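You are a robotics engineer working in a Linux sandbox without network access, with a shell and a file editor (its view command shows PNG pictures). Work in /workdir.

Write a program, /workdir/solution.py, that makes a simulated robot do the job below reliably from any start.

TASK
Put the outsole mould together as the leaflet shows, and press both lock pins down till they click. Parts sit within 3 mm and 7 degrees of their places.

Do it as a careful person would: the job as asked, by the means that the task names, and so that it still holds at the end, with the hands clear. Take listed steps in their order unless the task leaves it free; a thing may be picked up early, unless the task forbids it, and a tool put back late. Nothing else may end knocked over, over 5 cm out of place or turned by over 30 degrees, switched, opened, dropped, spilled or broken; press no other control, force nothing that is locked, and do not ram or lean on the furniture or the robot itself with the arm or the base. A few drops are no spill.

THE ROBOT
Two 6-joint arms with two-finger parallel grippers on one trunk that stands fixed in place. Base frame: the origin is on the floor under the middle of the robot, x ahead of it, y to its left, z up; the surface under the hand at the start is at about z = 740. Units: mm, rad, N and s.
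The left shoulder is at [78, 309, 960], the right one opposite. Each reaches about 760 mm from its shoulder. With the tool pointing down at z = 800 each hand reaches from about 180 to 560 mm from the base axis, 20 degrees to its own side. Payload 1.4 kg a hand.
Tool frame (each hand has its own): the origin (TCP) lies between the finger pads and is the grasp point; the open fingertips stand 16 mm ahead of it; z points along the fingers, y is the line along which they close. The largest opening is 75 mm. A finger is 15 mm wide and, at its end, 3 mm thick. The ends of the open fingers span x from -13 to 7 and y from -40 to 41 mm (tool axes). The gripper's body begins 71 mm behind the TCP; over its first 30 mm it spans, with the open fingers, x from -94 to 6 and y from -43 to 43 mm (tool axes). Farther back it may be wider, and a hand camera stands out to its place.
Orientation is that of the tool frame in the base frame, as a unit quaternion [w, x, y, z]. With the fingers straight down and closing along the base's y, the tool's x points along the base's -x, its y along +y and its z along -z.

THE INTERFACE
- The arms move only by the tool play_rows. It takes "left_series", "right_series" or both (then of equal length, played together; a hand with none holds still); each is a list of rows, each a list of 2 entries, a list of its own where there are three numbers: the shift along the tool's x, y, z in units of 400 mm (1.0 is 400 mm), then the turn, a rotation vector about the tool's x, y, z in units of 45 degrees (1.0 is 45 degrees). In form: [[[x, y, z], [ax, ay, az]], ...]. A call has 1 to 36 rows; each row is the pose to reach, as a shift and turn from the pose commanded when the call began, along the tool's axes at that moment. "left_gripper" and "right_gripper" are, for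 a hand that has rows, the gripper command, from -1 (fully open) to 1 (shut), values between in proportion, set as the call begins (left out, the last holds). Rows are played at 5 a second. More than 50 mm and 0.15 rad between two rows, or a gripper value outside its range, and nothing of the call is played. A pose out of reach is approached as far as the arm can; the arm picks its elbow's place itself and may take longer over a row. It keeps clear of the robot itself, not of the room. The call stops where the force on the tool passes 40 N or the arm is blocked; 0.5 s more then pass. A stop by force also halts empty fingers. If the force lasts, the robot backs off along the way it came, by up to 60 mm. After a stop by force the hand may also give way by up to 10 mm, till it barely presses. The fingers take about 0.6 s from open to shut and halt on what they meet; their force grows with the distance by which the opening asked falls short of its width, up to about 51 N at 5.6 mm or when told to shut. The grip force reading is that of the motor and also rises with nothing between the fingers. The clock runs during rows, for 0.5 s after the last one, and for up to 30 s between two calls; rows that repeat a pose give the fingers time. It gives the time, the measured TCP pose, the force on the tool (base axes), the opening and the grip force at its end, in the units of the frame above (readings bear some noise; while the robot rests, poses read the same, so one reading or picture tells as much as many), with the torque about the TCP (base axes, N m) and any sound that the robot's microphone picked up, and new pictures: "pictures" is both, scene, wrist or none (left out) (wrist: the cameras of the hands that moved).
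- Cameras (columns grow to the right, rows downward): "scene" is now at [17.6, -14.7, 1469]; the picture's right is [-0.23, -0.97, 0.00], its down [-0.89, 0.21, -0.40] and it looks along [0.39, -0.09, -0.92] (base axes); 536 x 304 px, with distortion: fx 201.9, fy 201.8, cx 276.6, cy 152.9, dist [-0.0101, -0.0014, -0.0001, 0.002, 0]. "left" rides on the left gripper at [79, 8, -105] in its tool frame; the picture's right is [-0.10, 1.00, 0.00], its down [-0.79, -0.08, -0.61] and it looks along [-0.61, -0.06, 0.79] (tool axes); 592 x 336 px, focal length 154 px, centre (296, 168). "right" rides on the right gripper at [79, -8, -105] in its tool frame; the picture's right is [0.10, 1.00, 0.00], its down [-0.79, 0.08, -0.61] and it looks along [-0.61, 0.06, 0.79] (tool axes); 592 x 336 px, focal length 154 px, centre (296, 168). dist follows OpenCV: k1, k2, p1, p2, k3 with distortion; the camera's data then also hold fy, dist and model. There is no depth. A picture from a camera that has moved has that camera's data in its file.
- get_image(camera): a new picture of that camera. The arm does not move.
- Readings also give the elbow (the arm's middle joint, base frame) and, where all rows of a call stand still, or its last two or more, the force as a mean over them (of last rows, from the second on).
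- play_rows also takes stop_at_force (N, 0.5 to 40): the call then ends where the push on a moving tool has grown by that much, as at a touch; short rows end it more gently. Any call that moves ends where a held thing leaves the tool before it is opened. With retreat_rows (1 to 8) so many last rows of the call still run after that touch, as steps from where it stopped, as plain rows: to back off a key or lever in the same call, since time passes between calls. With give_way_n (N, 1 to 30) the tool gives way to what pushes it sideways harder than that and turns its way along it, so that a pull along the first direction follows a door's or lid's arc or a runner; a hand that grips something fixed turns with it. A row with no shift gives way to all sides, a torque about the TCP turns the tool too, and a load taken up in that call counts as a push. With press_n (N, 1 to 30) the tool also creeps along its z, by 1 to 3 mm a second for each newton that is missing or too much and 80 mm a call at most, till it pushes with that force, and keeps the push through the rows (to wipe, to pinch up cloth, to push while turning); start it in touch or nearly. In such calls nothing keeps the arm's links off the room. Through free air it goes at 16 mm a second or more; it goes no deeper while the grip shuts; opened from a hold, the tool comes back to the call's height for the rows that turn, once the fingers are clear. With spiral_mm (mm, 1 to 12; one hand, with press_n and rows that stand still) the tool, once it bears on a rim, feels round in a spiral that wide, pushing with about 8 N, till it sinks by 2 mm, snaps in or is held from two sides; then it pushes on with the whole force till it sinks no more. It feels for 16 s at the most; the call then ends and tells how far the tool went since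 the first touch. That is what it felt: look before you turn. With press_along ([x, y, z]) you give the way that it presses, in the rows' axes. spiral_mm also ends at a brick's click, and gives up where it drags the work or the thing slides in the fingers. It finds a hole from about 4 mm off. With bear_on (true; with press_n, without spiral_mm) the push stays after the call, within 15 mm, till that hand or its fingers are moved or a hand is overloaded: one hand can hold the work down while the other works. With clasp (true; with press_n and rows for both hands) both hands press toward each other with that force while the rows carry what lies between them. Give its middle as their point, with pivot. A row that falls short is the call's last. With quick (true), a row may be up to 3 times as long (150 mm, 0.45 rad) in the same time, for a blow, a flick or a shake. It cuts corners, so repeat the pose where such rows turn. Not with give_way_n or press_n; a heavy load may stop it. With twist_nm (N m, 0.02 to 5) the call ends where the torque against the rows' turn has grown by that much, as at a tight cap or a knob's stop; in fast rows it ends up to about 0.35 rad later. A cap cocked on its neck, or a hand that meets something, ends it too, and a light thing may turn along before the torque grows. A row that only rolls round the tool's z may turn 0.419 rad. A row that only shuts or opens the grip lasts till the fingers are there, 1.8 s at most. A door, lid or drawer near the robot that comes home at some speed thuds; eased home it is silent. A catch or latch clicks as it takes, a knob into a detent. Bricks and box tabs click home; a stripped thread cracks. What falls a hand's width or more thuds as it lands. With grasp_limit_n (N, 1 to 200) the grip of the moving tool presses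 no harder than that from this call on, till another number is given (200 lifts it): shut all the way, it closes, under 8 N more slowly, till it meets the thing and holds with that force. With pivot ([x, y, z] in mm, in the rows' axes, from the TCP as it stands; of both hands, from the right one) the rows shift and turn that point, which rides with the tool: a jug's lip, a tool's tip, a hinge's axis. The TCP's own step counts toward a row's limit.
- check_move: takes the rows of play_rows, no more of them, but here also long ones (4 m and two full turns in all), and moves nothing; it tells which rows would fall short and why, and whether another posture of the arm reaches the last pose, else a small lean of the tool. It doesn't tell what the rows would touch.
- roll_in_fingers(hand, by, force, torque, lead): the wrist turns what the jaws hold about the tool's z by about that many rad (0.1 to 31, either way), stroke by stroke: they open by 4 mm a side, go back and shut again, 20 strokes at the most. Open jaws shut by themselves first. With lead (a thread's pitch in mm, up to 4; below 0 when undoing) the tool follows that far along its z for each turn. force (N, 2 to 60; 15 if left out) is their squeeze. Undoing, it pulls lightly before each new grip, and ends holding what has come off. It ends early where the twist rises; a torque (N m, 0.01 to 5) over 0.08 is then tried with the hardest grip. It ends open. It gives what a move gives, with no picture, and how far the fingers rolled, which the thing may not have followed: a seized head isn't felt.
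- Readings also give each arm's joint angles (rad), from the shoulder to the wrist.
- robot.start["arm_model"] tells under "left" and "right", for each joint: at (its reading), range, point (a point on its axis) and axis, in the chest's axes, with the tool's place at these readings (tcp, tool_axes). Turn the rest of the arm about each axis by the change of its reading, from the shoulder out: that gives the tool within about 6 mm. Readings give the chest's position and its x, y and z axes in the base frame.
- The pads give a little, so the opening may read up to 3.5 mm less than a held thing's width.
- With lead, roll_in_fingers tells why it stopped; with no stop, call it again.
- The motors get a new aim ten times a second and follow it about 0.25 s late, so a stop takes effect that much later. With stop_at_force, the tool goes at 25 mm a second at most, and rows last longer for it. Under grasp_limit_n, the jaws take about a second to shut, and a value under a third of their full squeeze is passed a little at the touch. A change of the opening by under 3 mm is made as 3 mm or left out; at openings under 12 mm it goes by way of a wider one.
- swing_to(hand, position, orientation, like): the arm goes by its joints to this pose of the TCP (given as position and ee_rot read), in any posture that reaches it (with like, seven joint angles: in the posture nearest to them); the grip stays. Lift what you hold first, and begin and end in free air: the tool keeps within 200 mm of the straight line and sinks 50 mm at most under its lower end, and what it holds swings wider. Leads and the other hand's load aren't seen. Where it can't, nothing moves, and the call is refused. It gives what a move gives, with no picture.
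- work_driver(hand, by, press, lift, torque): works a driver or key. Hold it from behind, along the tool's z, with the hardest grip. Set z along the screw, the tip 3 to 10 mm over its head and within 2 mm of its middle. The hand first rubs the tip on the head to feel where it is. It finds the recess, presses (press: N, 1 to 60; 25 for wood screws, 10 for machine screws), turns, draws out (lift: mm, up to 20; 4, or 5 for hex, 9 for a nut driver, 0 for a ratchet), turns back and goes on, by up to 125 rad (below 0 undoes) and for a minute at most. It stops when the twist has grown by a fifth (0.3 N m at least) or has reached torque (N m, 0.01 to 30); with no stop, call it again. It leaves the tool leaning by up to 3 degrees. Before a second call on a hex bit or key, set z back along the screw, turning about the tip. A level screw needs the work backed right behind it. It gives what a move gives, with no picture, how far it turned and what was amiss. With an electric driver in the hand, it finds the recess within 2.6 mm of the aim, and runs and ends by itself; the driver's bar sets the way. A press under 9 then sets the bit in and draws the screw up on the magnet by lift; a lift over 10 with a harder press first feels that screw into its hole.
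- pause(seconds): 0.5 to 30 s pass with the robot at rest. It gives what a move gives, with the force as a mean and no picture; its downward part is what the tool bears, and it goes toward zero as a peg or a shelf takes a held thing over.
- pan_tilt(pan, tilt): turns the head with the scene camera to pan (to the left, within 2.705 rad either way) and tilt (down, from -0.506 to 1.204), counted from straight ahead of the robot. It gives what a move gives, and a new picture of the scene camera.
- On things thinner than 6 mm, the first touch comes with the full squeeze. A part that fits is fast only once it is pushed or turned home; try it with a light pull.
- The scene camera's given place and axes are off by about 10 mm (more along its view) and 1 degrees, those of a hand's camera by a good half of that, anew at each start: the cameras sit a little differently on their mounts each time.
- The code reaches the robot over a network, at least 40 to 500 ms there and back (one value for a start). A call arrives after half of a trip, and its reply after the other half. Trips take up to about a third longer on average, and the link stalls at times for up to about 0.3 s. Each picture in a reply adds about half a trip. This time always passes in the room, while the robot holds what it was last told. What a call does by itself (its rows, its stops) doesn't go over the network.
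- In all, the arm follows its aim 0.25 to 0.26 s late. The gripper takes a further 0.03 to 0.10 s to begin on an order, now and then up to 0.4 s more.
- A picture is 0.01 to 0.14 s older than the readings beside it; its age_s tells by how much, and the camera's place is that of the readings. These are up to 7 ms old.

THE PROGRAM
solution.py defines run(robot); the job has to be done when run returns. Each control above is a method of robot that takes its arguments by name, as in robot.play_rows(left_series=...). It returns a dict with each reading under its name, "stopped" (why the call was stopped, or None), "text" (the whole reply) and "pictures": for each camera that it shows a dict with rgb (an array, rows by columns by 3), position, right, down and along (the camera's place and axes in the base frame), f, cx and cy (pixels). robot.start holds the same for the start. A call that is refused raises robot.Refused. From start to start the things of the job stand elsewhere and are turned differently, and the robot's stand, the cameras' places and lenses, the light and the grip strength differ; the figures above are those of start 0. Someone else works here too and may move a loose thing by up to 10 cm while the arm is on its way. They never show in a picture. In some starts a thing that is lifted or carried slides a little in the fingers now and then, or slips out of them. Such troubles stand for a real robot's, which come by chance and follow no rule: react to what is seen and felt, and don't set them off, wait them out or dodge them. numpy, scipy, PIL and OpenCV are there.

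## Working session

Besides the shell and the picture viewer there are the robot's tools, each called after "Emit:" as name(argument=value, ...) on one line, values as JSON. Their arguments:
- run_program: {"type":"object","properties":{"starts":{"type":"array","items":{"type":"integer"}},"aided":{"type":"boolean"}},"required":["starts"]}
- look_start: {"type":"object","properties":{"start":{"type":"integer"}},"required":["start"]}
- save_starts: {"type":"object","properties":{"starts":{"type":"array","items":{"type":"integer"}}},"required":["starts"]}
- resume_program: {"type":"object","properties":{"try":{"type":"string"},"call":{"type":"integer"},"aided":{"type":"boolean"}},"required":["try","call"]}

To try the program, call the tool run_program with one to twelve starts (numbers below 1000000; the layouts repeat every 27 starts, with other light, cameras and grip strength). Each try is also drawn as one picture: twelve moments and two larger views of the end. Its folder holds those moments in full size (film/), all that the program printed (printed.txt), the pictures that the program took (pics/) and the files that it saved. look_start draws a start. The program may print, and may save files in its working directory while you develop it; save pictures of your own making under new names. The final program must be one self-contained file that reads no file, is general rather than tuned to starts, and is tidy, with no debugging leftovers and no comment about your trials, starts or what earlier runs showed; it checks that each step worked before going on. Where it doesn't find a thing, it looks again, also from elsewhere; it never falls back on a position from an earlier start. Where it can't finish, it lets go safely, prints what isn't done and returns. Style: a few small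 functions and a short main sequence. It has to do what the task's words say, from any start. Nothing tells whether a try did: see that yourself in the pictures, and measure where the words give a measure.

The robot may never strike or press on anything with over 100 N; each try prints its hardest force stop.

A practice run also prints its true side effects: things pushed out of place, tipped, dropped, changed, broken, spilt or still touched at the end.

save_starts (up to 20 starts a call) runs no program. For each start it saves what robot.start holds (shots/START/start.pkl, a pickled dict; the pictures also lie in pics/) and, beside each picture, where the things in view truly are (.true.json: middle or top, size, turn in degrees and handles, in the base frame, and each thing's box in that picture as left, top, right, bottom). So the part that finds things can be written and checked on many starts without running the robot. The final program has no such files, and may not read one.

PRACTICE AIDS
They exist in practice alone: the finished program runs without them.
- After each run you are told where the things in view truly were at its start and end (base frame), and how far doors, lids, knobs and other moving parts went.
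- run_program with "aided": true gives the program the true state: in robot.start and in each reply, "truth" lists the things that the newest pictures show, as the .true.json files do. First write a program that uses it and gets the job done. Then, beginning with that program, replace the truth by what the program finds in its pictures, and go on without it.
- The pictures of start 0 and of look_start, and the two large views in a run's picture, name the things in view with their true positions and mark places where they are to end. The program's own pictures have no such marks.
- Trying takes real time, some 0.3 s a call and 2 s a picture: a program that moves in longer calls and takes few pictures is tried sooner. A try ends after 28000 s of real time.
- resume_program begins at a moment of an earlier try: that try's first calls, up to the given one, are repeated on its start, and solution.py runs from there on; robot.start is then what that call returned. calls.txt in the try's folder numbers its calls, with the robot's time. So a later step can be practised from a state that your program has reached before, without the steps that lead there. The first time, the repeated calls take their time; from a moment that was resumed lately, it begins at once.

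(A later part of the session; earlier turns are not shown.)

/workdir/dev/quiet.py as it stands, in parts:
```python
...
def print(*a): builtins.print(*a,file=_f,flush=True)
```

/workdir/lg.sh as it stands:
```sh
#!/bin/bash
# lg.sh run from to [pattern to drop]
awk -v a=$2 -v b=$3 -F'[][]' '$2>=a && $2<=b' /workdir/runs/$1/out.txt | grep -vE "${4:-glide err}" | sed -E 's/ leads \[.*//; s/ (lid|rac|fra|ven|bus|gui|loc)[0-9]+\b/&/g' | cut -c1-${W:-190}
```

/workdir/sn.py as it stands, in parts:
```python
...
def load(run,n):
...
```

```bash
cd /workdir; cat res.py mk.sh dev/full.py tl.py; cat dev/x_c.py; cat dev/x_d.py; ls runs | tail -50
```

```text
# res.py run key [seats expr] : builds solution.py that resumes at a check point
import pickle,sys,base64,zlib,os,numpy as np
run,key=sys.argv[1],eval(sys.argv[2]); n,S=pickle.load(open(f'/workdir/runs/{run}/check.pkl','rb'))[key]
if S.get('base') is None:
    st,L=pickle.load(open(f'/workdir/runs/{run}/log.pkl','rb'))
    for o in [st]+[l[2] for l in L]:
        t=o.get('truth') or []
        b=[x for x in (t['things'] if isinstance(t,dict) else t) if x['name']=='pouring bush']
        if b: S['base']=np.array([b[0]['centre'][0]+104,b[0]['centre'][1]-324.7,740]); break
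body=sys.argv[3] if len(sys.argv)>3 else '[c.fit(s) for s in SEATS if s not in c.fitted]; c.park(c.arm)'
open('/workdir/dev/res.py','w').write(f"import base64,zlib\ndef main(robot):\n    c=restore(robot,pickle.loads(zlib.decompress(base64.b64decode({base64.b64encode(zlib.compress(pickle.dumps(S)))!r}))))\n    {body}\n")
os.system('/workdir/mk.sh '+os.environ.get('X','')+' dev/res.py'); L=pickle.load(open(f'/workdir/runs/{run}/log.pkl','rb'))[1]
print('resume',run,'at call',len(open(f'/workdir/runs/{run}/calls.txt').readlines())-sum('refused' not in l[2] for l in L[n:]))
#!/bin/bash
cd /workdir; cat src/*.py dev/hook.py "$@" > solution.py; python3 -m py_compile solution.py
main=real_run
# tl.py run from to names : true places call by call (mould frame)
import sys,pickle,numpy as np,re
run,a,b=sys.argv[1],int(sys.argv[2]),int(sys.argv[3]); pat=sys.argv[4]
st,LOG=pickle.load(open(f'runs/{run}/log.pkl','rb'))
def th(o):
    t=o.get('truth') or []
    return t['things'] if isinstance(t,dict) else t
B=None
for o in [st]+[l[2] for l in LOG]:
    for t in th(o):
        if t['name']=='pouring bush' and B is None: B=np.array([t['centre'][0]+104,t['centre'][1]-324.7,740])
if B is None or len(sys.argv)>5:
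    B=np.array([float(x) for x in sys.argv[5].split(',')]) if len(sys.argv)>5 and ',' in sys.argv[5] else [v[1]['base'] for v in pickle.load(open(f'runs/{run}/check.pkl','rb')).values()][0]
for i in range(a,min(b,len(LOG))+1):
    n,kw,o=LOG[i-1]; s=''
    for t in th(o):
        if re.search(pat,t['name']):
            p=t['centre']-B; s+=f" {t['name'].split()[-1][:3] if 'pin' not in t['name'] and 'plate' not in t['name'] else t['name'][:3]}({-p[1]:.0f},{p[0]:.0f},{p[2]:.0f})y{t.get('yaw',0)+90:.0f}t{t.get('tilt')}"
    h='left' if 'left_series' in kw or kw.get('hand')=='left' else 'right'
    f=o.get(h+'_wrist_force',[0,0,0])
    print(i,n[:5],h[0],len(kw.get(h+'_series',[])),f"F({-f[1]:.0f},{f[0]:.0f},{f[2]:.0f})",o.get('heard') or '',s)
def true_things(name):
    t=TAP[0].last.get('truth') or []; B=base_centre()
    return [(rot_z(90*DEG)@(x['centre']-B),x) for x in (t['things'] if isinstance(t,dict) else t) if NAMES.get(x['name'])==name]
def vents_in():
    return sum(abs(p[2]-60)<1.5 and abs(p[1])<4 and x['tilt']<8 for p,x in true_things('vent'))
def short():
    out=''
    for n in('lock pin','frame','lid','vent','guide pin'):
        for p,x in true_things(n):
            if p[2]>30 or n=='vent': out+=f"{n[:2]}({p[0]:.0f},{p[1]:.0f}"+(f",{p[2]-30:.0f}" if n=='lock pin' else '')+")"+(f"t{x['tilt']}" if n[0] in 'vg' or n=='lock pin' else '')+(f"y{x['yaw']:.0f} " if n=='vent' else ' ')
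    return out.replace('-0,','0,').replace('-0)','0)')
def say(*a): builtins.print(len(LOG),*a); dbg('@@',*a)
def start(c,side=1):
    a=c.arm; t=a.load; s=SEATS[13 if side>0 else 14]
    R=rot_z(STANCE*DEG)
    def st(d,tip): return pose((side*LOCK_X+d[0],d[1],tip),R)
    c.loosen(); c.travel(a,st((0,0),80)@inverse(t.pose)); c.watch(a); c.check_load(a)
    c.steer(a,lambda:pose((*c.place_of(s)[:2,3],63),R)); c.set_down(a,pose((*c.place_of(s)[:2,3],51),R),3)
    c.steer(a,lambda:st((0,0),48))
    return a,t,st
def extreme(c,ways,keep=0):
    a,t,st=start(c)
    for k,w in enumerate(ways):
        d=np.array([*w,0.])/norm(w)
        a.urge([(st(2*d,47.5)@inverse(t.pose),3*d,6)]); say(k,w,'pushed',short())
        a.urge([(st(1.5*d,47.5)@inverse(t.pose),keep*d,2),(st(1.5*d,41)@inverse(t.pose),keep*d-1.5*UP,8)]); say(k,'down  ',short(),force(a))
        a.settle_aim(); a.creep(st((0,0),41)@inverse(t.pose),2,(.7,.7,2)); say(k,'centre',short())
        if vents_in()==0: break
        a.creep(st((0,0),48)@inverse(t.pose),10,(9,9,1.2)); c.check_load(a); say(k,'lifted',short())
STANCE=120
def tipof(t): return np.round(t.where()[:3,3]-(119,0,0),1)
def brief():
    s=short(); return s[:s.index('ve')].replace('fr','f').replace('li','l')+' '.join(f"v({p[0]:.0f},{p[1]:.0f})t{x['tilt']}y{x['yaw']:.0f}" for p,x in true_things('vent'))+' g'+','.join(str(x['tilt']) for p,x in true_things('guide pin'))
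def feel(c,n,free=False,N=6,F=2.5):
    a,t,st=start(c); rng=np.random.default_rng(3)
    for k in range(n):
        d0=rng.uniform(-.7,.7,2); ends=[]; a0=rng.uniform(0,6.3)
        for turn in a0+np.arange(N)*2*math.pi/N:
            way=rot_z(turn)[:,0]
            a.urge([(st(d0+2.5*way[:2],49)@inverse(t.pose),F*way,5)]); ends.append(tipof(t))
        ends=np.array(ends); m=ends.mean(0)[:2]
        say(k,'ends',*ends,'mid',np.round(m,1))
        a.urge([(st(m,48)@inverse(t.pose),0*UP,4)]); e=tipof(t)
        n0=len(LOG); a.creep(st(m,47.5)@inverse(t.pose),2.5,(.6,.6,1.2)); say(k,'   centred',e,len(LOG)-n0,tipof(t),brief())
        if free:
            p=t.pose.copy(); w=a.width; c.hand_over(t,None); a.play([a.aim]*2,w+8); say(k,'   dropped',brief())
            if vents_in()==0: break
            z=max(q[2]-30 for q,x in true_things('lock pin'))
            t.pose=st((0,0),z-1.5); c.doubt(t,AT_RELEASE/2)
            a.glide(t.pose@inverse(p)); a.glide(t.pose@inverse(p)); a.squeeze(); c.hand_over(t,a); c.doubt(t,AT_GRIP*2)
        else:
            c.set_down(a,st(m,41),2); say(k,'   caught ',tipof(t),brief())
            if vents_in()==0: break
        a.creep(st((0,0),50)@inverse(t.pose),10,(9,9,1.5)); c.check_load(a)
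def bear_tool(b,spot,pitch=20):
    axes=hand_axes(b.bearing(np.array(spot,float)),pitch*DEG)
    return lambda z: pose((*spot[:2],spot[2]+z)-axes@FINGERTIP,axes)
def bear(b,tool,F):
    b.urge([(tool(-1),0*UP,5)])
    b.play([b.aim]*20,press_n=F,press_along=list(-b.tool()[2,:3]),bear_on=True)
    dbg(TAP[0].last['text'][:300])
    return None,None
def unbear(b,tool,touch,f):
    b.settle_aim(); b.glide(tool(10))
def held(c,ways,F=25,spot=(4,1,80)):
    a,t,st=start(c); b=a.other; tool=bear_tool(b,spot)
    say('gap',b.gap(b.solve(tool(0))),b.strain(tool(0)))
    c.route(b,tool(25),0); b.settle_aim(); c.look(b); c.home_in(b,lambda:tool(7),1)
    for k,w in enumerate(ways):
        d=np.array([*w,0.])/norm(w)
        a.creep(st(2.2*d,48.5)@inverse(t.pose),2.5,(.7,.7,1.5)); say(k,w,'pushed',brief())
        b.glide(tool(6)); b.glide(tool(6))
        touch,f=bear(b,tool,F); say(k,'bearing',brief(),force(b),np.round(moved(b.tool(),FINGERTIP),1))
        a.creep(st(0*d,47)@inverse(t.pose),1.5,(.7,.7,1.5)); say(k,'inward',brief())
        a.creep(st(0*d,38)@inverse(t.pose),3,(1,1,1)); say(k,'down  ',brief(),force(a),force(b))
        unbear(b,tool,touch,f); say(k,'free  ',brief())
        if vents_in()==0: break
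        a.creep(st((0,0),48)@inverse(t.pose),10,(9,9,1.2)); c.check_load(a); say(k,'lifted',brief())
050_start2
050_start4
050_start7
051_start4
052_start4
053_start6
054_start0
055_start0
056_start0
057_start2
058_start2
059_start2
060_start2
061_start4
062_start10
062_start11
062_start12
062_start13
062_start8
062_start9
063_start9
064_start9
065_start9
066_start9
067_start9
068_start8
069_start10
070_start10
071_start10
072_start14
072_start15
072_start16
072_start8
073_start0
073_start10
073_start17
073_start18
074_start10
074_start14
074_start15
074_start17
075_start10
075_start13
075_start14
075_start19
076_start14
077_start14
078_start14
079_start14
080_start14
```

```bash
cd /workdir; cat > t_land.py <<'E'
import pickle,glob,re,numpy as np,os,sys
def th(o):
    t=o.get('truth') or []
    return t['things'] if isinstance(t,dict) else t
for d in sorted(glob.glob('runs/0[4-9]*')):
    if not os.path.exists(d+'/log.pkl'): continue
    try: st,L=pickle.load(open(d+'/log.pkl','rb'))
    except Exception as e: continue
    T=[th(l[2]) for l in L]
    f=[x for o in T for x in o if x['name']=='mould frame' and abs(x['centre'][2]-779)<1.1]
    if not f: continue
    B=np.array([round((f[0]['centre'][0]-47)/50)*50+47,round((f[0]['centre'][1]-10)/50)*50+10.3,740])
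    def P(t): p=t['centre']-B; return np.array([-p[1],p[0],p[2]])
    seated=0; last=None; shown=0
    for n,o in enumerate(T):
        v=[t for t in o if t['name']=='air vent']
        ins=sum(abs(P(t)[2]-60)<1.6 and abs(P(t)[1])<4 and t['tilt']<8 for t in v)
        out=[t for t in v if not(abs(P(t)[2]-60)<1.6 and abs(P(t)[1])<4 and t['tilt']<8)]
        w=[L[n][2].get(h+'_width',0) for h in ('left','right')]
        if seated and out and ins<seated and len(v)==2 and shown<2:
            o2=T[min(n+3,len(T)-1)]
            print(d[5:],n+1,[ (tuple(int(x) for x in np.round(P(t))),t['tilt']) for t in o2 if t['name']=='air vent'],np.round(w))
            shown+=1
        if len(v)==2: seated=ins
E
python3 t_land.py; cat runs/080_start14/out.txt | grep '@@' | cut -c1-200
```

```text
041_start2 198 [((48, 11, 65), 90)] [75. 75.]
050_start2 601 [((86, 107, 7), 90), ((-64, -1, 60), 0)] [31. 30.]
050_start4 651 [((31, -3, 68), 180), ((-8, 103, 7), 90)] [23. 75.]
051_start4 10 [((32, 34, 68), 180), ((93, 69, 7), 90)] [ 0. 75.]
052_start4 26 [((77, 1, 65), 90), ((-112, -21, 39), 109)] [ 0. 75.]
058_start2 48 [((39, 3, 65), 90), ((-61, -196, 7), 90)] [27.  0.]
060_start2 257 [((-54, -107, 7), 90)] [19.  0.]
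065_start9 204 [((142, -92, 7), 90), ((-181, -175, 7), 90)] [ 0. 18.]
066_start9 13 [((-122, -107, 7), 90), ((-398, -86, 7), 90)] [38. 18.]
067_start9 23 [((56, -5, 79), 2), ((-68, -5, 81), 2)] [38. 18.]
074_start14 884 [((59, 22, 65), 90), ((-71, 185, 7), 90)] [26.  0.]
076_start14 59 [((58, 2, 63), 26), ((-66, -1, 60), 0)] [ 0. 18.]
076_start14 83 [((-81, 180, 7), 90), ((-79, -1, 64), 90)] [ 0. 18.]
077_start14 309 [((45, -2, 65), 90), ((-130, -117, 7), 90)] [ 0. 18.]
078_start14 73 [((57, 1, 60), 0), ((-11, 181, 10), 117)] [ 0. 18.]
078_start14 87 [((69, -132, 7), 90), ((-11, 181, 10), 117)] [ 0. 18.]
080_start14 245 [((58, 13, 65), 90), ((-65, 1, 60), 0)] [ 0. 18.]
[31] @@ gap 12.510075649136155 6.786393830621315
[46] @@ 0 (0, 1) pushed lo(119,1,49)t1 f(0,-1) l(0,-1) v(58,-1)t0y-133 v(-67,-1)t0y-164 g1,0
[50] @@ 0 bearing lo(119,1,49)t1 f(0,-1) l(0,0) v(59,-0)t0y-134 v(-66,0)t0y-164 g0,0 [-0.5 -0.3 14.6] [13.1 19.3 55.7]
[54] @@ 0 inward lo(120,0,48)t1 f(0,-1) l(0,0) v(59,-0)t0y-134 v(-66,0)t0y-164 g0,0
[66] @@ 0 down lo(119,0,42)t1 f(0,-1) l(0,0) v(59,-0)t0y-134 v(-66,0)t0y-164 g0,0 [1.9 -0.9 0.1] [-2.4 -3.9 17.4]
[68] @@ 0 free lo(119,0,42)t1 f(0,-1) l(0,-1) v(58,-1)t0y-134 v(-66,-1)t0y-164 g1,0
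[95] @@ 0 lifted lo(123,-7,67)t2 f(0,-1) l(0,-2) v(59,-2)t0y-134 v(-66,-1)t0y-164 g1,2
[107] @@ 1 (1, 0) pushed lo(122,3,58)t0 f(0,-1) l(0,-2) v(59,-2)t0y-134 v(-66,-1)t0y-164 g1,2
[111] @@ 1 bearing lo(122,2,58)t0 f(0,-1) l(1,-1) v(59,-1)t0y-134 v(-65,0)t0y-164 g1,2 [-1.8 -2. 24.4] [4.4 2.3 77.2]
[119] @@ 1 inward lo(119,-1,48)t1 f(0,-1) l(1,-1) v(59,-1)t0y-134 v(-65,0)t0y-164 g1,1
[134] @@ 1 down lo(119,0,43)t0 f(0,-1) l(1,0) v(59,-0)t0y-134 v(-65,0)t0y-164 g1,1 [0.4 -1. 0.3] [-5. -6.4 25.5]
[136] @@ 1 free lo(119,0,43)t0 f(0,-1) l(1,0) v(59,-0)t0y-134 v(-66,0)t0y-164 g0,0
[146] @@ 1 lifted lo(119,1,50)t0 f(0,0) l(0,0) v(59,-0)t0y-133 v(-66,0)t0y-164 g0,1
[151] @@ 2 (0, -1) pushed lo(120,-1,51)t0 f(0,-1) l(1,-1) v(59,-1)t0y-134 v(-66,0)t0y-164 g0,1
[155] @@ 2 bearing lo(120,-1,51)t0 f(0,-1) l(1,0) v(59,-1)t0y-134 v(-65,0)t0y-164 g0,1 [-1.4 -2.6 23.7] [3.4 -0.5 76.6]
[160] @@ 2 inward lo(120,-1,49)t0 f(0,0) l(1,0) v(59,-0)t0y-134 v(-65,0)t0y-164 g0,1
[177] @@ 2 down lo(119,0,43)t0 f(0,0) l(1,0) v(59,-0)t0y-134 v(-65,0)t0y-164 g0,1 [0.6 -1.2 -0.2] [-4.1 -7. 25.5]
[179] @@ 2 free lo(119,0,42)t0 f(0,0) l(1,0) v(59,-0)t0y-134 v(-66,0)t0y-164 g0,0
[190] @@ 2 lifted lo(120,1,50)t1 f(0,0) l(1,1) v(59,1)t0y-133 v(-66,0)t0y-164 g0,3
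[194] @@ 3 (-1, 0) pushed lo(119,2,49)t2 f(0,0) l(0,1) v(59,2)t0y-133 v(-66,0)t0y-163 g0,3
[198] @@ 3 bearing lo(119,2,50)t2 f(0,0) l(1,1) v(59,2)t0y-133 v(-66,0)t0y-163 g0,3 [-5.2 -9. 23.8] [2.8 -1.2 76.2]
[204] @@ 3 inward lo(121,1,49)t2 f(0,0) l(1,1) v(59,2)t0y-133 v(-66,0)t0y-163 g0,3
[213] @@ 3 down lo(120,1,47)t2 f(0,0) l(1,1) v(59,2)t0y-133 v(-65,1)t0y-164 g1,3 [1. -2.2 3. ] [-5.3 -9.4 25.5]
[215] @@ 3 free lo(120,1,47)t2 f(0,0) l(1,1) v(59,2)t0y-133 v(-65,1)t0y-164 g0,3
[220] @@ 3 lifted lo(121,2,51)t2 f(0,0) l(1,1) v(59,1)t0y-133 v(-65,1)t0y-164 g0,3
[226] @@ 4 (1, 1) pushed lo(121,2,51)t1 f(0,0) l(1,1) v(59,1)t0y-133 v(-65,1)t0y-164 g0,3
[230] @@ 4 bearing lo(121,2,51)t1 f(0,0) l(1,1) v(59,2)t0y-133 v(-65,1)t0y-164 g0,3 [-2.6 -4.1 24. ] [1.6 -0.8 76.4]
[233] @@ 4 inward lo(121,1,50)t2 f(0,0) l(1,1) v(59,2)t0y-133 v(-65,1)t0y-164 g1,3
[242] @@ 4 down lo(120,1,42)t1 f(0,0) l(1,1) v(59,2)t0y-133 v(-65,1)t0y-164 g1,3 [0.1 -2.3 -0.3] [-2.8 -5.3 24.9]
[244] @@ 4 free lo(120,1,41)t1 f(0,0) l(1,1) v(59,2)t0y-133 v(-65,1)t0y-164 g1,3
[250] @@ 4 lifted lo(120,0,49)t0 f(0,0) l(1,0) v(58,13)t90y-90 v(-65,1)t0y-164 g1,1
[254] @@ 5 (-1, -1) pushed lo(120,0,50)t1 f(0,0) l(1,0) v(58,12)t90y-90 v(-65,1)t0y-164 g1,1
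[258] @@ 5 bearing lo(120,-1,51)t1 f(0,0) l(1,0) v(58,12)t90y-90 v(-65,1)t0y-164 g1,1 [-2.5 -3.2 23.1] [5.5 1.5 76.8]
[261] @@ 5 inward lo(120,0,48)t1 f(0,0) l(1,0) v(58,12)t90y-90 v(-65,1)t0y-164 g1,1
```

```bash
cd /workdir; sed -n 120,260p dev/hook.py; cat lq.sh; ./lq.sh 075_start13 595 640 | cut -c1-220
```

```text
    old(s,r); KIN.append((len(LOG),s.name,getattr(s,'aim',s.angles).copy(),s.angles.copy(),np.r_[r[s.name+'_wrist_force'],r[s.name+'_torque']],r.get(s.name+'_mean force'),r['t']))
def pitch_of(T): return round(math.atan2(-T[2,0],-T[2,2])/DEG)
def desc(h): return '-' if not h else f'{h.arm.name[0]} c{h.cost:.1f} w{h.width:.0f} p{pitch_of(h.start@h.grip)}/{pitch_of(h.goal@h.grip)} y{heading(-h.start@h.grip)/DEG:.0f}/{heading(-h.goal@h.grip)/DEG:.0f}'
def state(s):
    return dict(v2=1,cov=s.covariance.copy(),things=[(t.name,t.pose.copy(),t.holder and t.holder.name) for t in s.things],arm=s.arm.name,missing=list(s.missing),fallen=set(s.fallen),origin=s.origin,base=base_centre(),
      locked=[SEATS.index(k) for k in s.locked],fitted=[(SEATS.index(k),s.things.index(t)) for k,t in s.fitted.items()],
      arms={a.name:{k:v for k,v in pickle.loads(pickle.dumps({k:v for k,v in a.__dict__.items() if k not in('robot','load','other')})).items()} for a in s.arms})
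def restore(robot,S):
    c=Fitter(robot); A={a.name:a for a in c.arms}
    for t in list(c.things): c.remove(t)
    for name,where,h in S['things']:
        t=c.add(name,where.copy(),np.zeros(6)); t.holder=A.get(h)
        if h: A[h].load=t
    c.locked={SEATS[i] for i in S.get('locked',())}; c.origin=S.get('origin')
    c.base=c.things[0]; c.covariance=S['cov']; c.arm=A[S['arm']]; c.missing=S['missing']; c.fallen=S.get('fallen',set()); BASE.extend([S['base']] if S.get('base') is not None else []); c.fitted={SEATS[i if 'v2' in S else {10:11,11:12,12:10}.get(i,i)]:c.things[j] for i,j in S['fitted']}
    for h,d in S['arms'].items(): A[h].__dict__.update(d)
    if not c.named('robot'): c.add('robot',c.arms[0].root()@inverse(c.arms[0].shoulder),np.zeros(6))
    return c
CHECK={}
@wrap(Fitter,'fit')
def _(old,s,seat):
    CHECK[SEATS.index(seat)]=(len(LOG),state(s)); dbg('=====',SEATS.index(seat),seat.name,'t',TAP[0].last['t']); old(s,seat); dbg('===== done',show(s.fitted[seat]))
@wrap(Fitter,'plan')
def _(old,s,thing,seat):
    t0=time.time(); h=old(s,thing,seat)
    if not h: dbg('== no plan',show(thing)); return h
    dbg('== plan',show(thing),'|',desc(h),f'o{h.opening:.0f} tilt{(h.start@h.grip)[2,1]:.2f}','->',h.seat and h.seat.name,np.round(h.goal[:3,3]),f'{time.time()-t0:.1f}s'); return h
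@wrap(Fitter,'feel_in')
def _(old,s,arm,seat,goal,way,lean,aside,w):
    dbg('== feel',seat.name,np.round(way[:2],1),round(lean/DEG),aside,'goal',np.round(s.place_of(seat)[:3,3],1)); old(s,arm,seat,goal,way,lean,aside,w)
@wrap(Fitter,'sink')
def _(old,s,*a):
    r=old(s,*a); dbg('== sunk',r,np.round(a[0].load.where()[:3,3]-a[2][:3,3],1),truth_of(a[0].load)); return r
@wrap(Fitter,'check_load')
def _(old,s,arm,*a):
    p=arm.load.pose.copy(); old(s,arm,*a); e=twist_between(p,arm.load.pose)
    if norm(e[:3])>1.5 or norm(e[3:])>2*DEG: dbg('== slid',np.round(e[:3],1),np.round(e[3:]/DEG,1),rel(arm))
@wrap(Fitter,'drag')
def _(old,s,thing):
    CHECK['drag',len(LOG)]=(len(LOG),state(s)); dbg('== drag',show(thing)); old(s,thing); dbg('== dragged',show(thing))
@wrap(Fitter,'recover')
def _(old,s):
    dbg('== recover',s.arm.width); old(s)
@wrap(Fitter,'press')
def _(old,s,pin):
    CHECK['press',len(s.locked)]=(len(LOG),state(s)); WATCH[:]=[pin.pose[0,3]]; dbg('== press',show(pin)); r=old(s,pin); dbg('== pressed',r,show(pin),watch()); WATCH[:]=[]; return r
@wrap(Fitter,'is_seated')
def _(old,s,thing,seat):
    r=old(s,thing,seat); dbg('== seated',r,show(thing)); return r
real_run=run
@wrap(Fitter,'steer')
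def _(old,s,arm,*a):
    old(s,arm,*a); dbg('== steered',rel(arm),watch())
@wrap(Fitter,'thread')
def _(old,s,arm,seat,stance):
    WATCH[:]=[seat.place[0]]; CHECK['thread',SEATS.index(seat)]=(len(LOG),state(s)); dbg('== thread')
    try: old(s,arm,seat,stance); dbg('== caught',rel(arm),watch())
    finally: WATCH[:]=[]
QUIET=[0]
@wrap(Arm,'creep')
def _(old,s,tool,push,tol):
    n=len(LOG); QUIET[:]=[1]
    try: r=old(s,tool,push,tol)
    finally: trace=QUIET[1:]; QUIET[:]=[0]
    dbg('  creep',len(LOG)-n,np.round(-r,1),rel(s),watch(),' '.join(trace)); return r
@wrap(Fitter,'watch')
def _(old,s,arm):
    old(s,arm); dbg('== watch',[(np.round(w.tool()[:3,3]),round(w.gap(w.angles)),round(norm((w.tool()@w.mount())[:3,3]-arm.load.where()[:3,3])),round(math.acos(abs(w.tool()[:3,1]@arm.tool()[:3,1]))/DEG),pitch_of(w.tool())) for w in s.watchers])
@wrap(Fitter,'mend')
def _(old,s):
    CHECK['mend',len(s.locked)]=(len(LOG),state(s)); dbg('===== mend'); old(s)
def run(robot):
    tap = Tap(robot)
    TAP.append(tap)
    try: main(tap)
    except Exception:
        dbg(traceback.format_exc()[-700:]); builtins.print(traceback.format_exc()[-150:])
    finally: pickle.dump((dict(robot.start), LOG), open('log.pkl', 'wb')); pickle.dump(SNAP,open('snap.pkl','wb')); pickle.dump(KIN,open('kin.pkl','wb')); pickle.dump(CHECK,open('check.pkl','wb'))
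#!/bin/bash
W=${W:-230} /workdir/lg.sh "$@" | sed -E 's/ (bas|lid|rac|fra|ven|bus|gui|loc|sta|arc|toe|bal|fil|hee)[0-9]+\b//g; s/ inn \[[^]]*\]//' | cut -c1-${V:-170}
[595] look l [54. -4. 110.] q3 -0.5 | 
[598] look l [47. 24. 112.] q3 -0.3 | 
[598] == seated True vent [56.7 -1.3 51.2] yaw 44.7 up [0.2 -0.9] true err [0.5 -0.4 1.2] yaw 270 tilt 0
[598] ===== done vent [57.3 -0.6 50.7] yaw -0.2 up [0.1 -0.5] true err [1.1 0.3 0.7] yaw 270 tilt 0
[598] ===== 12 vent t 1299.3
[598] == plan vent [-324.3 -178.7 27.2] yaw 90.4 up [0. -0.2] true err [0.4 -0.7 1.2] yaw 0 tilt 0 | l c4.0 w13 p-5/-5 y105/150 o25 tilt-0.00 -> vent [-67. -0. 51.] 0.3s
[600] look l [-324. -180. 87.] q3 0.6 | 
[602] look l [-324. -179. 70.] q3 0.7 | 
[604] look l [-324. -179. 53.] q3 0.7 | 
[607]  grip 0 moved [-0.1 0. 0.4] w 11.6 T [-324.1 -178.5 53.9]
[608] look l [-324. -179. 54.] q3 0.7 | vent [-323.7 -178.6 27.1] up [0.1 -0.2] yaw 105.5 err [1. -0.6 1.1]
[610] look l [-325. -177. 85.] q3 0.6 | vent [-324.5 -177. 57.9] up [0.1 -0.2] yaw 105.5 err [0.2 -1. 0.9]
[610] == thread
[612] SOUND right hand out of reach, approached as far as the arm can: row 21 (row 21: the arm would meet the other arm; short by 14.0 mm and 0.017 rad)
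[613] TROUBLE the right arm fell short: out of reach
[614] SOUND right hand out of reach, approached as far as the arm can: row 1 (row 1: the arm would meet the other arm; short by 15.0 mm and 0.017 rad)
[615] TROUBLE the right arm fell short: out of reach
[616] SOUND right hand out of reach, approached as far as the arm can: row 1 (row 1: the arm would meet the other arm; short by 14.0 mm and 0.017 rad)
[617] TROUBLE the right arm fell short: out of reach
[618] SOUND right hand out of reach, approached as far as the arm can: row 1 (row 1: the arm would meet the other arm; short by 14.0 mm and 0.017 rad)
[619] TROUBLE the right arm fell short: out of reach
[619] == recover 11.6
[623] SOUND right hand out of reach, approached as far as the arm can: row 2 (row 2: the arm would meet the other arm; short by 6.0 mm and 0.0 rad)
[624] TROUBLE the right arm fell short: out of reach
[624] == recover 11.6
[628] SOUND right hand out of reach, approached as far as the arm can: row 2 (row 2: the arm would meet the other arm; short by 9.0 mm and 0.0 rad)
[629] TROUBLE the right arm fell short: out of reach
[629] == recover 11.6
[631] REFUSED swing_to it found no way there; nothing moved
[633] SOUND right hand out of reach, approached as far as the arm can: row 2 (row 2: the arm would meet the other arm; short by 11.0 mm and 0.0 rad)
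[634] TROUBLE the right arm fell short: out of reach
[634] == recover 11.6
```

```bash
cd /workdir; python3 - <<'E'
import pickle
st,L=pickle.load(open('runs/075_start19/log.pkl','rb'))
t=L[740][2]['truth']; t=t['things'] if isinstance(t,dict) else t
for x in t: print({k:v for k,v in x.items() if k not in('boxes','box')})
E
cat t_lid2.py; grep -h "== pressed\|== caught" runs/07[2-5]*/out.txt | cut -c1-200
```

```text
{'name': 'ball tread plate', 'centre': [547.0, 36.0, 770.0], 'size': [34.0, 59.0, 14.0], 'yaw': -89.0, 'tilt': 0, 'foot_top_z': [763.0, 777.0]}
{'name': 'toe tread plate', 'centre': [546.0, 1.0, 770.0], 'size': [33.0, 58.0, 14.0], 'yaw': -88.0, 'tilt': 0, 'foot_top_z': [763.0, 777.0]}
{'name': 'heel filler', 'centre': [547.0, 114.0, 783.0], 'size': [24.0, 24.0, 10.0], 'yaw': -127.0, 'tilt': 0, 'foot_top_z': [778.0, 788.0]}
{'name': 'mould frame', 'centre': [546.0, 60.0, 779.0], 'size': [264.0, 75.0, 22.0], 'yaw': -90.0, 'tilt': 0, 'foot_top_z': [768.0, 790.0]}
{'name': 'mould lid', 'centre': [547.0, 60.0, 805.0], 'size': [264.0, 75.0, 30.0], 'yaw': -90.0, 'tilt': 0, 'foot_top_z': [790.0, 820.0]}
{'name': 'guide pin', 'centre': [547.0, 154.0, 780.0], 'size': [10.0, 10.0, 56.0], 'yaw': -124.0, 'tilt': 0, 'foot_top_z': [752.0, 808.0]}
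{'name': 'air vent', 'centre': [547.0, 3.0, 800.0], 'size': [13.0, 13.0, 20.0], 'yaw': -134.0, 'tilt': 0, 'foot_top_z': [791.0, 810.0]}
{'name': 'guide pin', 'centre': [547.0, -34.0, 780.0], 'size': [10.0, 10.0, 56.0], 'yaw': -128.0, 'tilt': 0, 'foot_top_z': [752.0, 808.0]}
{'name': 'air vent', 'centre': [547.0, 127.0, 800.0], 'size': [13.0, 13.0, 20.0], 'yaw': -165.0, 'tilt': 0, 'foot_top_z': [791.0, 810.0]}
{'name': 'pouring bush', 'centre': [548.0, 97.0, 803.0], 'size': [24.0, 24.0, 26.0], 'yaw': -164.0, 'tilt': 0, 'foot_top_z': [790.0, 816.0]}
{'name': 'lock pin', 'centre': [546.0, -59.0, 820.0], 'size': [20.0, 20.0, 60.0], 'yaw': -128.0, 'tilt': 1, 'foot_top_z': [790.0, 850.0]}
{'name': 'lock pin', 'centre': [387.0, 353.0, 750.0], 'size': [20.0, 20.0, 60.0], 'yaw': -107.0, 'tilt': 90, 'foot_top_z': [738.0, 762.0]}
{'name': 'mould leaflet', 'centre': [803.0, 73.0, 873.0], 'size': [420.0, 193.0, 265.0], 'yaw': -100.0, 'tilt': 0, 'foot_top_z': [740.0, 1005.0]}
from sn import *
def th(o):
    t=o.get('truth') or []
    return t['things'] if isinstance(t,dict) else t
for run in sys.argv[1:]:
    (st,L),S=files(run); C=pickle.load(open(f'runs/{run}/check.pkl','rb')); B=[v[1]['base'] for v in C.values()][-1]
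    print('##',run)
    for n in sorted(S):
        if n<C[10][0]-3: continue
        if any(h for _,_,h in S[n]['things']): continue
        c,a,v=load(run,n); cam=v.camera[:3,3]
        if cam[2]<135 or norm(cam[:2])>190: continue
        lid=c.named('lid')[0]; lid.pose=pose((0,0,50)); c.doubt(lid,np.array([2,2,.1,.001,.001,.02]),afresh=True)
        c.doubt((a,'wobble'),2*ARM_ERRORS['wobble'])
        sh,_=c.observe(v,[c.base,lid])
        h=moved(lid.pose,[(119,0,0),(-119,0,0)])[:,:2]-[(119,0),(-119,0)]
        P=c.covariance[c.slots[lid],c.slots[lid]]
        T=th(L[n-1][2]); q=lambda t:rot_z(90*DEG)@(t['centre']-B)
        tr=' '.join(f"{x['name'].split()[-1][:3] if 'pin' not in x['name'] else x['name'][:3]}({q(x)[0]:.0f},{q(x)[1]:.1f})"+(f"t{x['tilt']}" if 'guide' in x['name'] else '') for x in sorted(T,key=lambda x:-x['centre'][1]) if x['name'] in('mould lid','guide pin','air vent') and q(x)[2]>36 and abs(q(x)[1])<9)
        print(n,a.name[0],np.int32(cam),f'x {h[0,0]:5.2f} y- {h[1,1]:5.2f} y+ {h[0,1]:5.2f} sd',np.round(np.sqrt(np.diag(P)[[0,1,5]])*(1,1,119),2),np.round(sh,2),tr)
[513] == caught bush [-35.6 0.7 50.6] up [0. 0.] yaw 30.1 err [0.1 0.7 -0.4] G(-94,0,40)t0 
[557] == caught vent [58. 0.6 51.7] up [-0. -0.5] yaw 60.0 err [-1.3 -0.4 1.7] V(59,1,60)t2y-134 G(94,-0,40)t0 
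[604] == caught vent [-65.8 -0.1 49.8] up [-0. -0.2] yaw 30.1 err [0.9 -0.2 -0.2] G(-94,0,40)t1 V(-67,0,60)t0y-164 
[695] == caught lock pin [118.3 0.9 42.3] up [0.1 -1. ] yaw 120.3 err [-1. 0.4 0.3] V(58,-0,60)t0y-134 G(94,-0,40)t0 L(119,-0,43)t0 
[773] == caught lock pin [-119.2 -0.3 41.9] up [0.1 -1. ] yaw 75.2 err [-0.5 -0.8 -0.1] G(-94,0,40)t0 V(-67,0,60)t0y-165 L(-119,0,43)t1 
[630] == caught bush [-36.8 -1.7 50.6] up [-0. 0.2] yaw 45.0 err [-2.1 0.3 0.6] G(-94,-1,40)t3 
[672] == caught vent [57.5 -1.6 51.5] up [0.1 -0.4] yaw 45.2 err [-1.7 1.4 -0.5] V(59,-3,62)t2y-135 G(95,-1,40)t3 
[716] == caught vent [-65. -0.5 51.1] up [-0.1 -0.8] yaw 29.9 err [-0.3 0.4 1.1] G(-93,-1,40)t3 V(-65,-1,60)t1y-150 
[595] == caught bush [-36.3 -0.2 51.7] up [-0.1 0.1] yaw 30.0 err [0.4 -1.2 0.7] G(-94,0,40)t1 
[631] == caught vent [57.2 -0.1 50.5] up [0. 0.1] yaw 120.1 err [-0.1 -0. 0.5] V(57,-0,60)t0y-136 G(94,-0,40)t1 
[700] == caught vent [-67. 0.4 51.5] up [0.1 -0.6] yaw 14.8 err [-0.2 0.3 0.5] G(-94,0,40)t0 V(-67,0,61)t1y-89 
[766] == caught lock pin [118.8 0.1 40.9] up [0.3 -0.6] yaw 105.1 err [-0.3 0.8 -2.1] V(57,-0,60)t0y-136 G(94,-0,40)t1 L(119,-1,44)t0 
[817] == caught lock pin [-118.5 0.9 41.1] up [-0. -0.6] yaw 59.9 err [-0.8 0.5 -0.9] G(-94,0,40)t0 V(-67,0,60)t0y-89 L(-118,0,43)t2 
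[849] == pressed True lock pin [119.1 -0.9 15.7] yaw 0.0 up [-0.1 -0.8] true err [-0.2 -1.3 0.7] yaw 259 tilt 1 V(57,-0,60)t0y-136 G(94,-0,40)t0 L(119,-0,16)t1 
[873] == pressed True lock pin [-119.4 -0.6 15.6] yaw 0.0 up [-0.7 -0.8] true err [-1. -1.1 0.6] yaw 269 tilt 1 G(-94,0,40)t0 V(-67,-1,60)t0y-89 L(-119,0,16)t1 
[518] == caught bush [-36.4 -0.7 51.5] up [-0. 0.] yaw 15.1 err [1.2 -1.7 0.5] G(-95,1,40)t3 
[559] == caught vent [56.4 -0.6 51.2] up [0.3 -0.2] yaw 44.9 err [-0.8 -0.7 0.2] V(57,-0,61)t2y-180 G(93,-0,40)t2 
[595] == caught vent [-68.4 -1. 50.5] up [0.3 -0.3] yaw 0.1 err [-0.6 -0.1 -0.5] G(-95,-1,40)t3 V(-68,-1,61)t2y133 
[684] == caught lock pin [118. 0.1 42.1] up [0.1 -0.8] yaw 120.7 err [-1.3 0.7 1.1] V(58,-0,60)t0y180 G(94,-0,40)t0 L(119,-1,42)t1 
[613] == caught bush [-35.5 -1.9 51.5] up [-0. 0.1] yaw 45.0 err [0.2 0.1 0.5] G(-94,-1,40)t2 
[656] == caught vent [58.1 -1.8 50.7] up [-0.1 -0.3] yaw 104.9 err [-0.2 -0.8 -0.3] V(58,-1,61)t3y-134 G(94,-0,40)t1 
[703] == caught vent [-66.7 -2. 50.9] up [0.3 -0.5] yaw 30.3 err [-1. -0.1 -0.1] G(-94,-1,40)t3 V(-66,-2,61)t2y-136 
[794] == caught lock pin [118.2 0. 40.9] up [0.2 -0.7] yaw 105.4 err [-1. 0.7 -1.1] V(58,-1,60)t0y-134 G(94,-0,40)t1 L(119,-1,43)t1 
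[885] == caught lock pin [-119.7 -0.3 41.5] up [0.2 -1. ] yaw 120.4 err [-1. -0.8 -0.5] G(-94,0,40)t2 V(-66,-1,60)t0y-136 L(-119,0,43)t0 
[921] == pressed True lock pin [119.2 -2. 16. ] yaw 0.2 up [0.4 -0.9] true err [0.2 -2.5 1. ] yaw -19 tilt 0 V(58,-0,60)t0y-135 G(94,-0,40)t0 L(119,-0,16)t0 
[942] == pressed True lock pin [-119.3 -0.7 15.5] yaw -0.3 up [-1. -2.1] true err [-1.1 -1.9 0.5] yaw 17 tilt 0 G(-94,0,40)t0 V(-66,-1,60)t0y-136 L(-119,0,16)t0 
[630] == caught bush [-35.7 0.5 51.4] up [-0.1 0. ] yaw 30.1 err [-0. -0.5 -0.6] G(-94,0,40)t1 
[671] == caught vent [57.6 0.3 51.2] up [0. -0.5] yaw 44.9 err [-0.7 -0.7 1.2] V(58,1,60)t1y-135 G(94,-0,40)t0 
[719] == caught vent [-66.7 0.1 50.6] up [-0.1 -0.6] yaw 29.8 err [0.1 0. -0.4] G(-94,0,40)t0 V(-67,0,61)t2y-105 
[693] == caught bush [-35.4 0.4 50.4] up [0.1 0.1] yaw 29.9 err [0.3 -0.6 0.4] G(-94,0,40)t0 
[737] == caught vent [58.7 0.6 51. ] up [-0.1 -0.5] yaw 45.1 err [0.4 0.5 -0. ] V(58,-0,61)t1y-75 G(94,-0,40)t0 
[775] == caught vent [-65.2 0.9 51.3] up [-0. -0.6] yaw 14.8 err [0.6 -0.2 -0.7] G(-94,0,40)t0 V(-66,1,62)t0y-90 
[872] == caught lock pin [118.8 -0.5 41. ] up [0.2 -1. ] yaw 29.7 err [-1.4 -1.1 -1. ] V(58,-0,60)t0y-75 G(94,-0,40)t0 L(120,-0,43)t2 
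[950] == caught lock pin [-119. -0.1 42. ] up [0.1 -1. ] yaw 59.8 err [-0.2 -0.6 -0. ] G(-94,0,40)t0 V(-66,0,60)t0y-90 L(-119,0,43)t0 
[984] == pressed True lock pin [119.2 -1. 15.7] yaw 0.1 up [0.8 -0.4] true err [0.4 -1.2 0.7] yaw 181 tilt 1 V(58,-0,60)t0y-75 G(94,-0,40)t0 L(119,-0,16)t1 
[1007] == pressed True lock pin [-119.5 -0.5 15.6] yaw 0.0 up [0.3 -1.3] true err [-0.6 -1.2 0.6] yaw 252 tilt 0 G(-94,0,40)t0 V(-66,0,60)t0y-90 L(-119,0,16)t0 
[632] == caught bush [-36.6 -1.2 51.2] up [0. 0.2] yaw 30.0 err [0.1 -0.2 0.2] G(-94,0,40)t1 
[669] == caught vent [57.2 -1.2 50.6] up [-0. -0.4] yaw 59.9 err [-1.1 -0.3 -0.4] V(58,-1,61)t2y-135 G(94,-1,40)t1 
[708] == caught vent [-66.4 -0.7 50.6] up [0.1 -0.4] yaw 29.9 err [0.4 1.2 -0.4] G(-94,-1,40)t1 V(-67,-2,61)t0y-164 
[792] == caught lock pin [118.4 -0.6 40.8] up [0.1 -0.7] yaw 120.3 err [-0.8 0. -0.2] V(58,-1,60)t0y-134 G(94,-0,40)t0 L(119,-1,42)t2 
[883] == caught lock pin [-119.5 -0.6 42.4] up [0.1 -0.9] yaw 75.4 err [-0.8 0. -0.6] G(-94,-1,40)t1 V(-67,-2,60)t0y-164 L(-119,-1,44)t1 
[1057] == caught vent [-66.5 -0.7 50.5] up [0.3 -0.9] yaw 60.1 err [-0.7 0.2 0.5] G(-94,0,40)t1 V(-66,-1,60)t0y-174 L(-119,-2,36)t4 
[1083] == pressed True lock pin [118.8 -0.6 15.7] yaw -0.1 up [0.9 -2.1] true err [0. -1.7 0.7] yaw -73 tilt 0 G(94,-0,40)t0 L(119,-0,16)t0 
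[1101] == pressed True lock pin [-119.1 -1.5 15.8] yaw -0.2 up [-0.3 -1.6] true err [-0.5 -2.3 0.8] yaw 237 tilt 1 G(-94,0,40)t1 V(-66,0,60)t0y-174 L(-119,0,16)t1 
[596] == caught bush [-36.4 -0.6 51.1] up [0.1 0.2] yaw 45.0 err [-1.7 0.4 0.1] G(-93,0,40)t1 
[645] == caught vent [58.4 -1.3 50.4] up [0.2 -0.3] yaw 44.8 err [-0.9 -0.3 0.4] V(59,-1,60)t2y-135 G(95,-0,40)t1 
[717] == caught vent [-65.5 -0.7 49.5] up [0.1 -0.6] yaw 29.6 err [0.2 0.2 -0.5] G(-93,0,40)t0 V(-66,-1,60)t1y-151 
[787] == caught lock pin [119.7 0.8 42.2] up [-0.1 -1.3] yaw 104.9 err [0.3 0.1 0.2] V(59,-1,60)t0y-134 G(94,-0,40)t0 L(119,-0,43)t0 
[882] == caught lock pin [-118.2 -0.8 41.5] up [-0.1 -0.8] yaw 135.4 err [0.4 -1.2 -0.5] G(-94,0,40)t0 V(-66,-1,60)t0y-150 L(-119,0,43)t1 
[918] == pressed True lock pin [119.9 -1.2 15.7] yaw -0.1 up [0.3 -1.3] true err [0.8 -1.9 0.6] yaw -63 tilt 1 V(58,-1,60)t0y-134 G(94,-0,40)t0 L(119,-0,16)t1 
[941] == pressed True lock pin [-119.2 -0.8 15.6] yaw 0.1 up [-0.8 -2. ] true err [-0.9 -1.9 0.6] yaw -32 tilt 0 G(-94,0,40)t0 V(-66,-1,60)t0y-151 L(-119,0,16)t0 
[513] == caught bush [-35.4 -0.6 52.2] up [-0.1 0. ] yaw 30.0 err [0.3 -0.6 0.2] G(-94,0,40)t0 
[564] == caught vent [57.4 -2. 51.6] up [0.1 -0.4] yaw 44.7 err [0.2 -0.1 0.6] V(57,-2,61)t1y-135 G(94,-1,40)t2 
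[634] == caught vent [-66.9 -0.8 50.8] up [0.1 -0.6] yaw 14.6 err [-0.1 0.1 -0.2] G(-94,0,40)t0 V(-67,-1,61)t1y-121 
[783] == caught lock pin [119.5 -0.4 41.7] up [-0.1 -1.1] yaw 44.8 err [-0.9 -1. 0.7] V(58,-0,60)t0y-135 G(94,-0,40)t0 L(120,-0,42)t2 
[892] == caught lock pin [-118.5 -1. 41.6] up [0. -0.9] yaw 135.3 err [0.2 -0.5 -0.5] G(-94,0,40)t1 V(-66,-1,60)t0y-120 L(-119,-1,43)t1 
[926] == pressed True lock pin [119.5 -1.9 16. ] yaw 0.3 up [0.3 0.3] true err [0.4 -1.8 1. ] yaw 258 tilt 1 V(58,-1,60)t0y-135 G(94,-0,40)t1 L(119,-0,16)t1 
[945] == pressed True lock pin [-118.2 -1.8 15.6] yaw -0.1 up [-1.1 -0.8] true err [-0. -2.3 0.6] yaw 227 tilt 2 G(-94,0,40)t1 V(-65,-1,60)t0y-120 L(-119,0,16)t2 
[873] == caught bush [-36.3 -1.4 50.8] up [0. 0.2] yaw 30.0 err [0.5 -0.4 -1.2] G(-94,0,40)t180 
[914] == caught vent [57.9 -1.2 50.6] up [-0. -0.3] yaw 59.7 err [-0.4 -0.3 0.6] V(58,-1,60)t1y-135 G(94,-1,40)t1 
[953] == caught vent [-65.6 -0.1 50.7] up [0. -0.6] yaw 29.7 err [0.2 0.9 0.7] G(-94,0,40)t179 V(-66,-1,60)t0y-165 
[1055] == caught lock pin [119. -0.3 40.4] up [0.1 -0.8] yaw 120.0 err [-0.2 -0.7 -0.6] V(58,-1,60)t0y-135 G(94,-0,40)t0 L(119,-0,42)t1 
[1142] == caught lock pin [-118.4 0.7 41. ] up [0. -1.2] yaw 135.1 err [0.3 0. -1. ] G(-94,0,40)t180 V(-66,0,60)t0y-165 L(-119,0,43)t1 
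[1173] == pressed True lock pin [119. -0.6 15.6] yaw -0.1 up [0.3 -1.4] true err [-0.1 -1.3 0.6] yaw -72 tilt 0 V(58,-0,60)t0y-135 G(94,-0,40)t0 L(119,-0,16)t0 
[1195] == pressed True lock pin [-119.5 -0.5 15.6] yaw 0.2 up [-0.3 -1.5] true err [-1. -1.3 0.6] yaw -55 tilt 0 G(-94,0,40)t180 V(-66,0,60)t0y-165 L(-119,0,16)t0 
[553] == caught bush [-36.5 -0.5 51. ] up [0.2 0.3] yaw 14.9 err [1.2 -0.4 0. ] G(-95,0,40)t1 
[590] == caught vent [56.2 -0.9 51.7] up [0.2 -0.3] yaw 44.8 err [-0.1 0. 0.7] V(56,-1,61)t2y180 G(93,-0,40)t2 
[511] == caught bush [-36.7 -0.8 51. ] up [0.1 0. ] yaw 30.1 err [-1. -0.8 -1. ] G(-94,0,40)t2 
[556] == caught vent [57.4 -1.8 50.9] up [0.1 -0.1] yaw 60.0 err [-0.9 0.2 -0.1] V(58,-2,61)t2y-134 G(94,-0,40)t1 
[599] == caught vent [-66.3 -1.1 50.6] up [-0.1 -0.6] yaw 30.0 err [0.5 -0.2 -0.4] G(-94,0,40)t1 V(-67,-1,61)t0y-164 
[697] == caught lock pin [117.6 0.4 40.3] up [0.2 -1. ] yaw 120.2 err [-1.6 -0.1 -0.7] G(94,-0,40)t0 L(119,-0,42)t1 
[805] == caught lock pin [-119.1 0.2 40.1] up [0.1 -1.2] yaw 74.9 err [-0.3 -0.4 -1.9] G(-94,0,40)t0 L(-119,0,43)t1 
[928] == caught vent [58.1 -1. 51.3] up [0.4 -1. ] yaw 60.3 err [-1.1 -1.2 0.3] G(94,-0,40)t1 V(59,-0,61)t7y163 L(119,-1,42)t2 
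[576] == caught bush [-36.6 0.5 49.8] up [0. -0.1] yaw 30.0 err [0.1 -0.5 -0.2] G(-94,0,40)t0 
[616] == caught vent [57.3 -0.2 50.7] up [-0. -0.4] yaw 60.0 err [0.1 -0.3 -0.3] V(57,-0,61)t1y-134 G(94,-0,40)t0 
[661] == caught vent [-66.6 -0.4 51. ] up [0.1 -0.5] yaw 30.0 err [0.1 -0.5 0. ] G(-94,0,40)t0 V(-67,0,61)t1y-165 
[757] == caught lock pin [118.6 -0.1 41.2] up [0.2 -1.1] yaw 120.1 err [-0.6 -0.7 0.2] V(57,-0,60)t0y-134 G(94,-0,40)t0 L(119,-0,42)t1 
[823] == caught lock pin [-119.5 0. 39.7] up [0.2 -0.8] yaw 75.2 err [-0.7 -0.4 -1.3] G(-94,0,40)t0 V(-67,0,60)t0y-165 L(-119,0,42)t0 
[859] == pressed True lock pin [118.6 -0.5 15.6] yaw 0.0 up [1.1 -1.3] true err [-0. -1.2 0.6] yaw -38 tilt 1 V(58,-0,60)t0y-134 G(94,-0,40)t0 L(119,-0,16)t1 
[881] == pressed True lock pin [-119.3 -0.7 15.5] yaw 0.1 up [-0.5 -1.4] true err [-0.8 -1.5 0.5] yaw 54 tilt 1 G(-94,0,40)t0 V(-66,-1,60)t0y-165 L(-119,0,16)t1 
```

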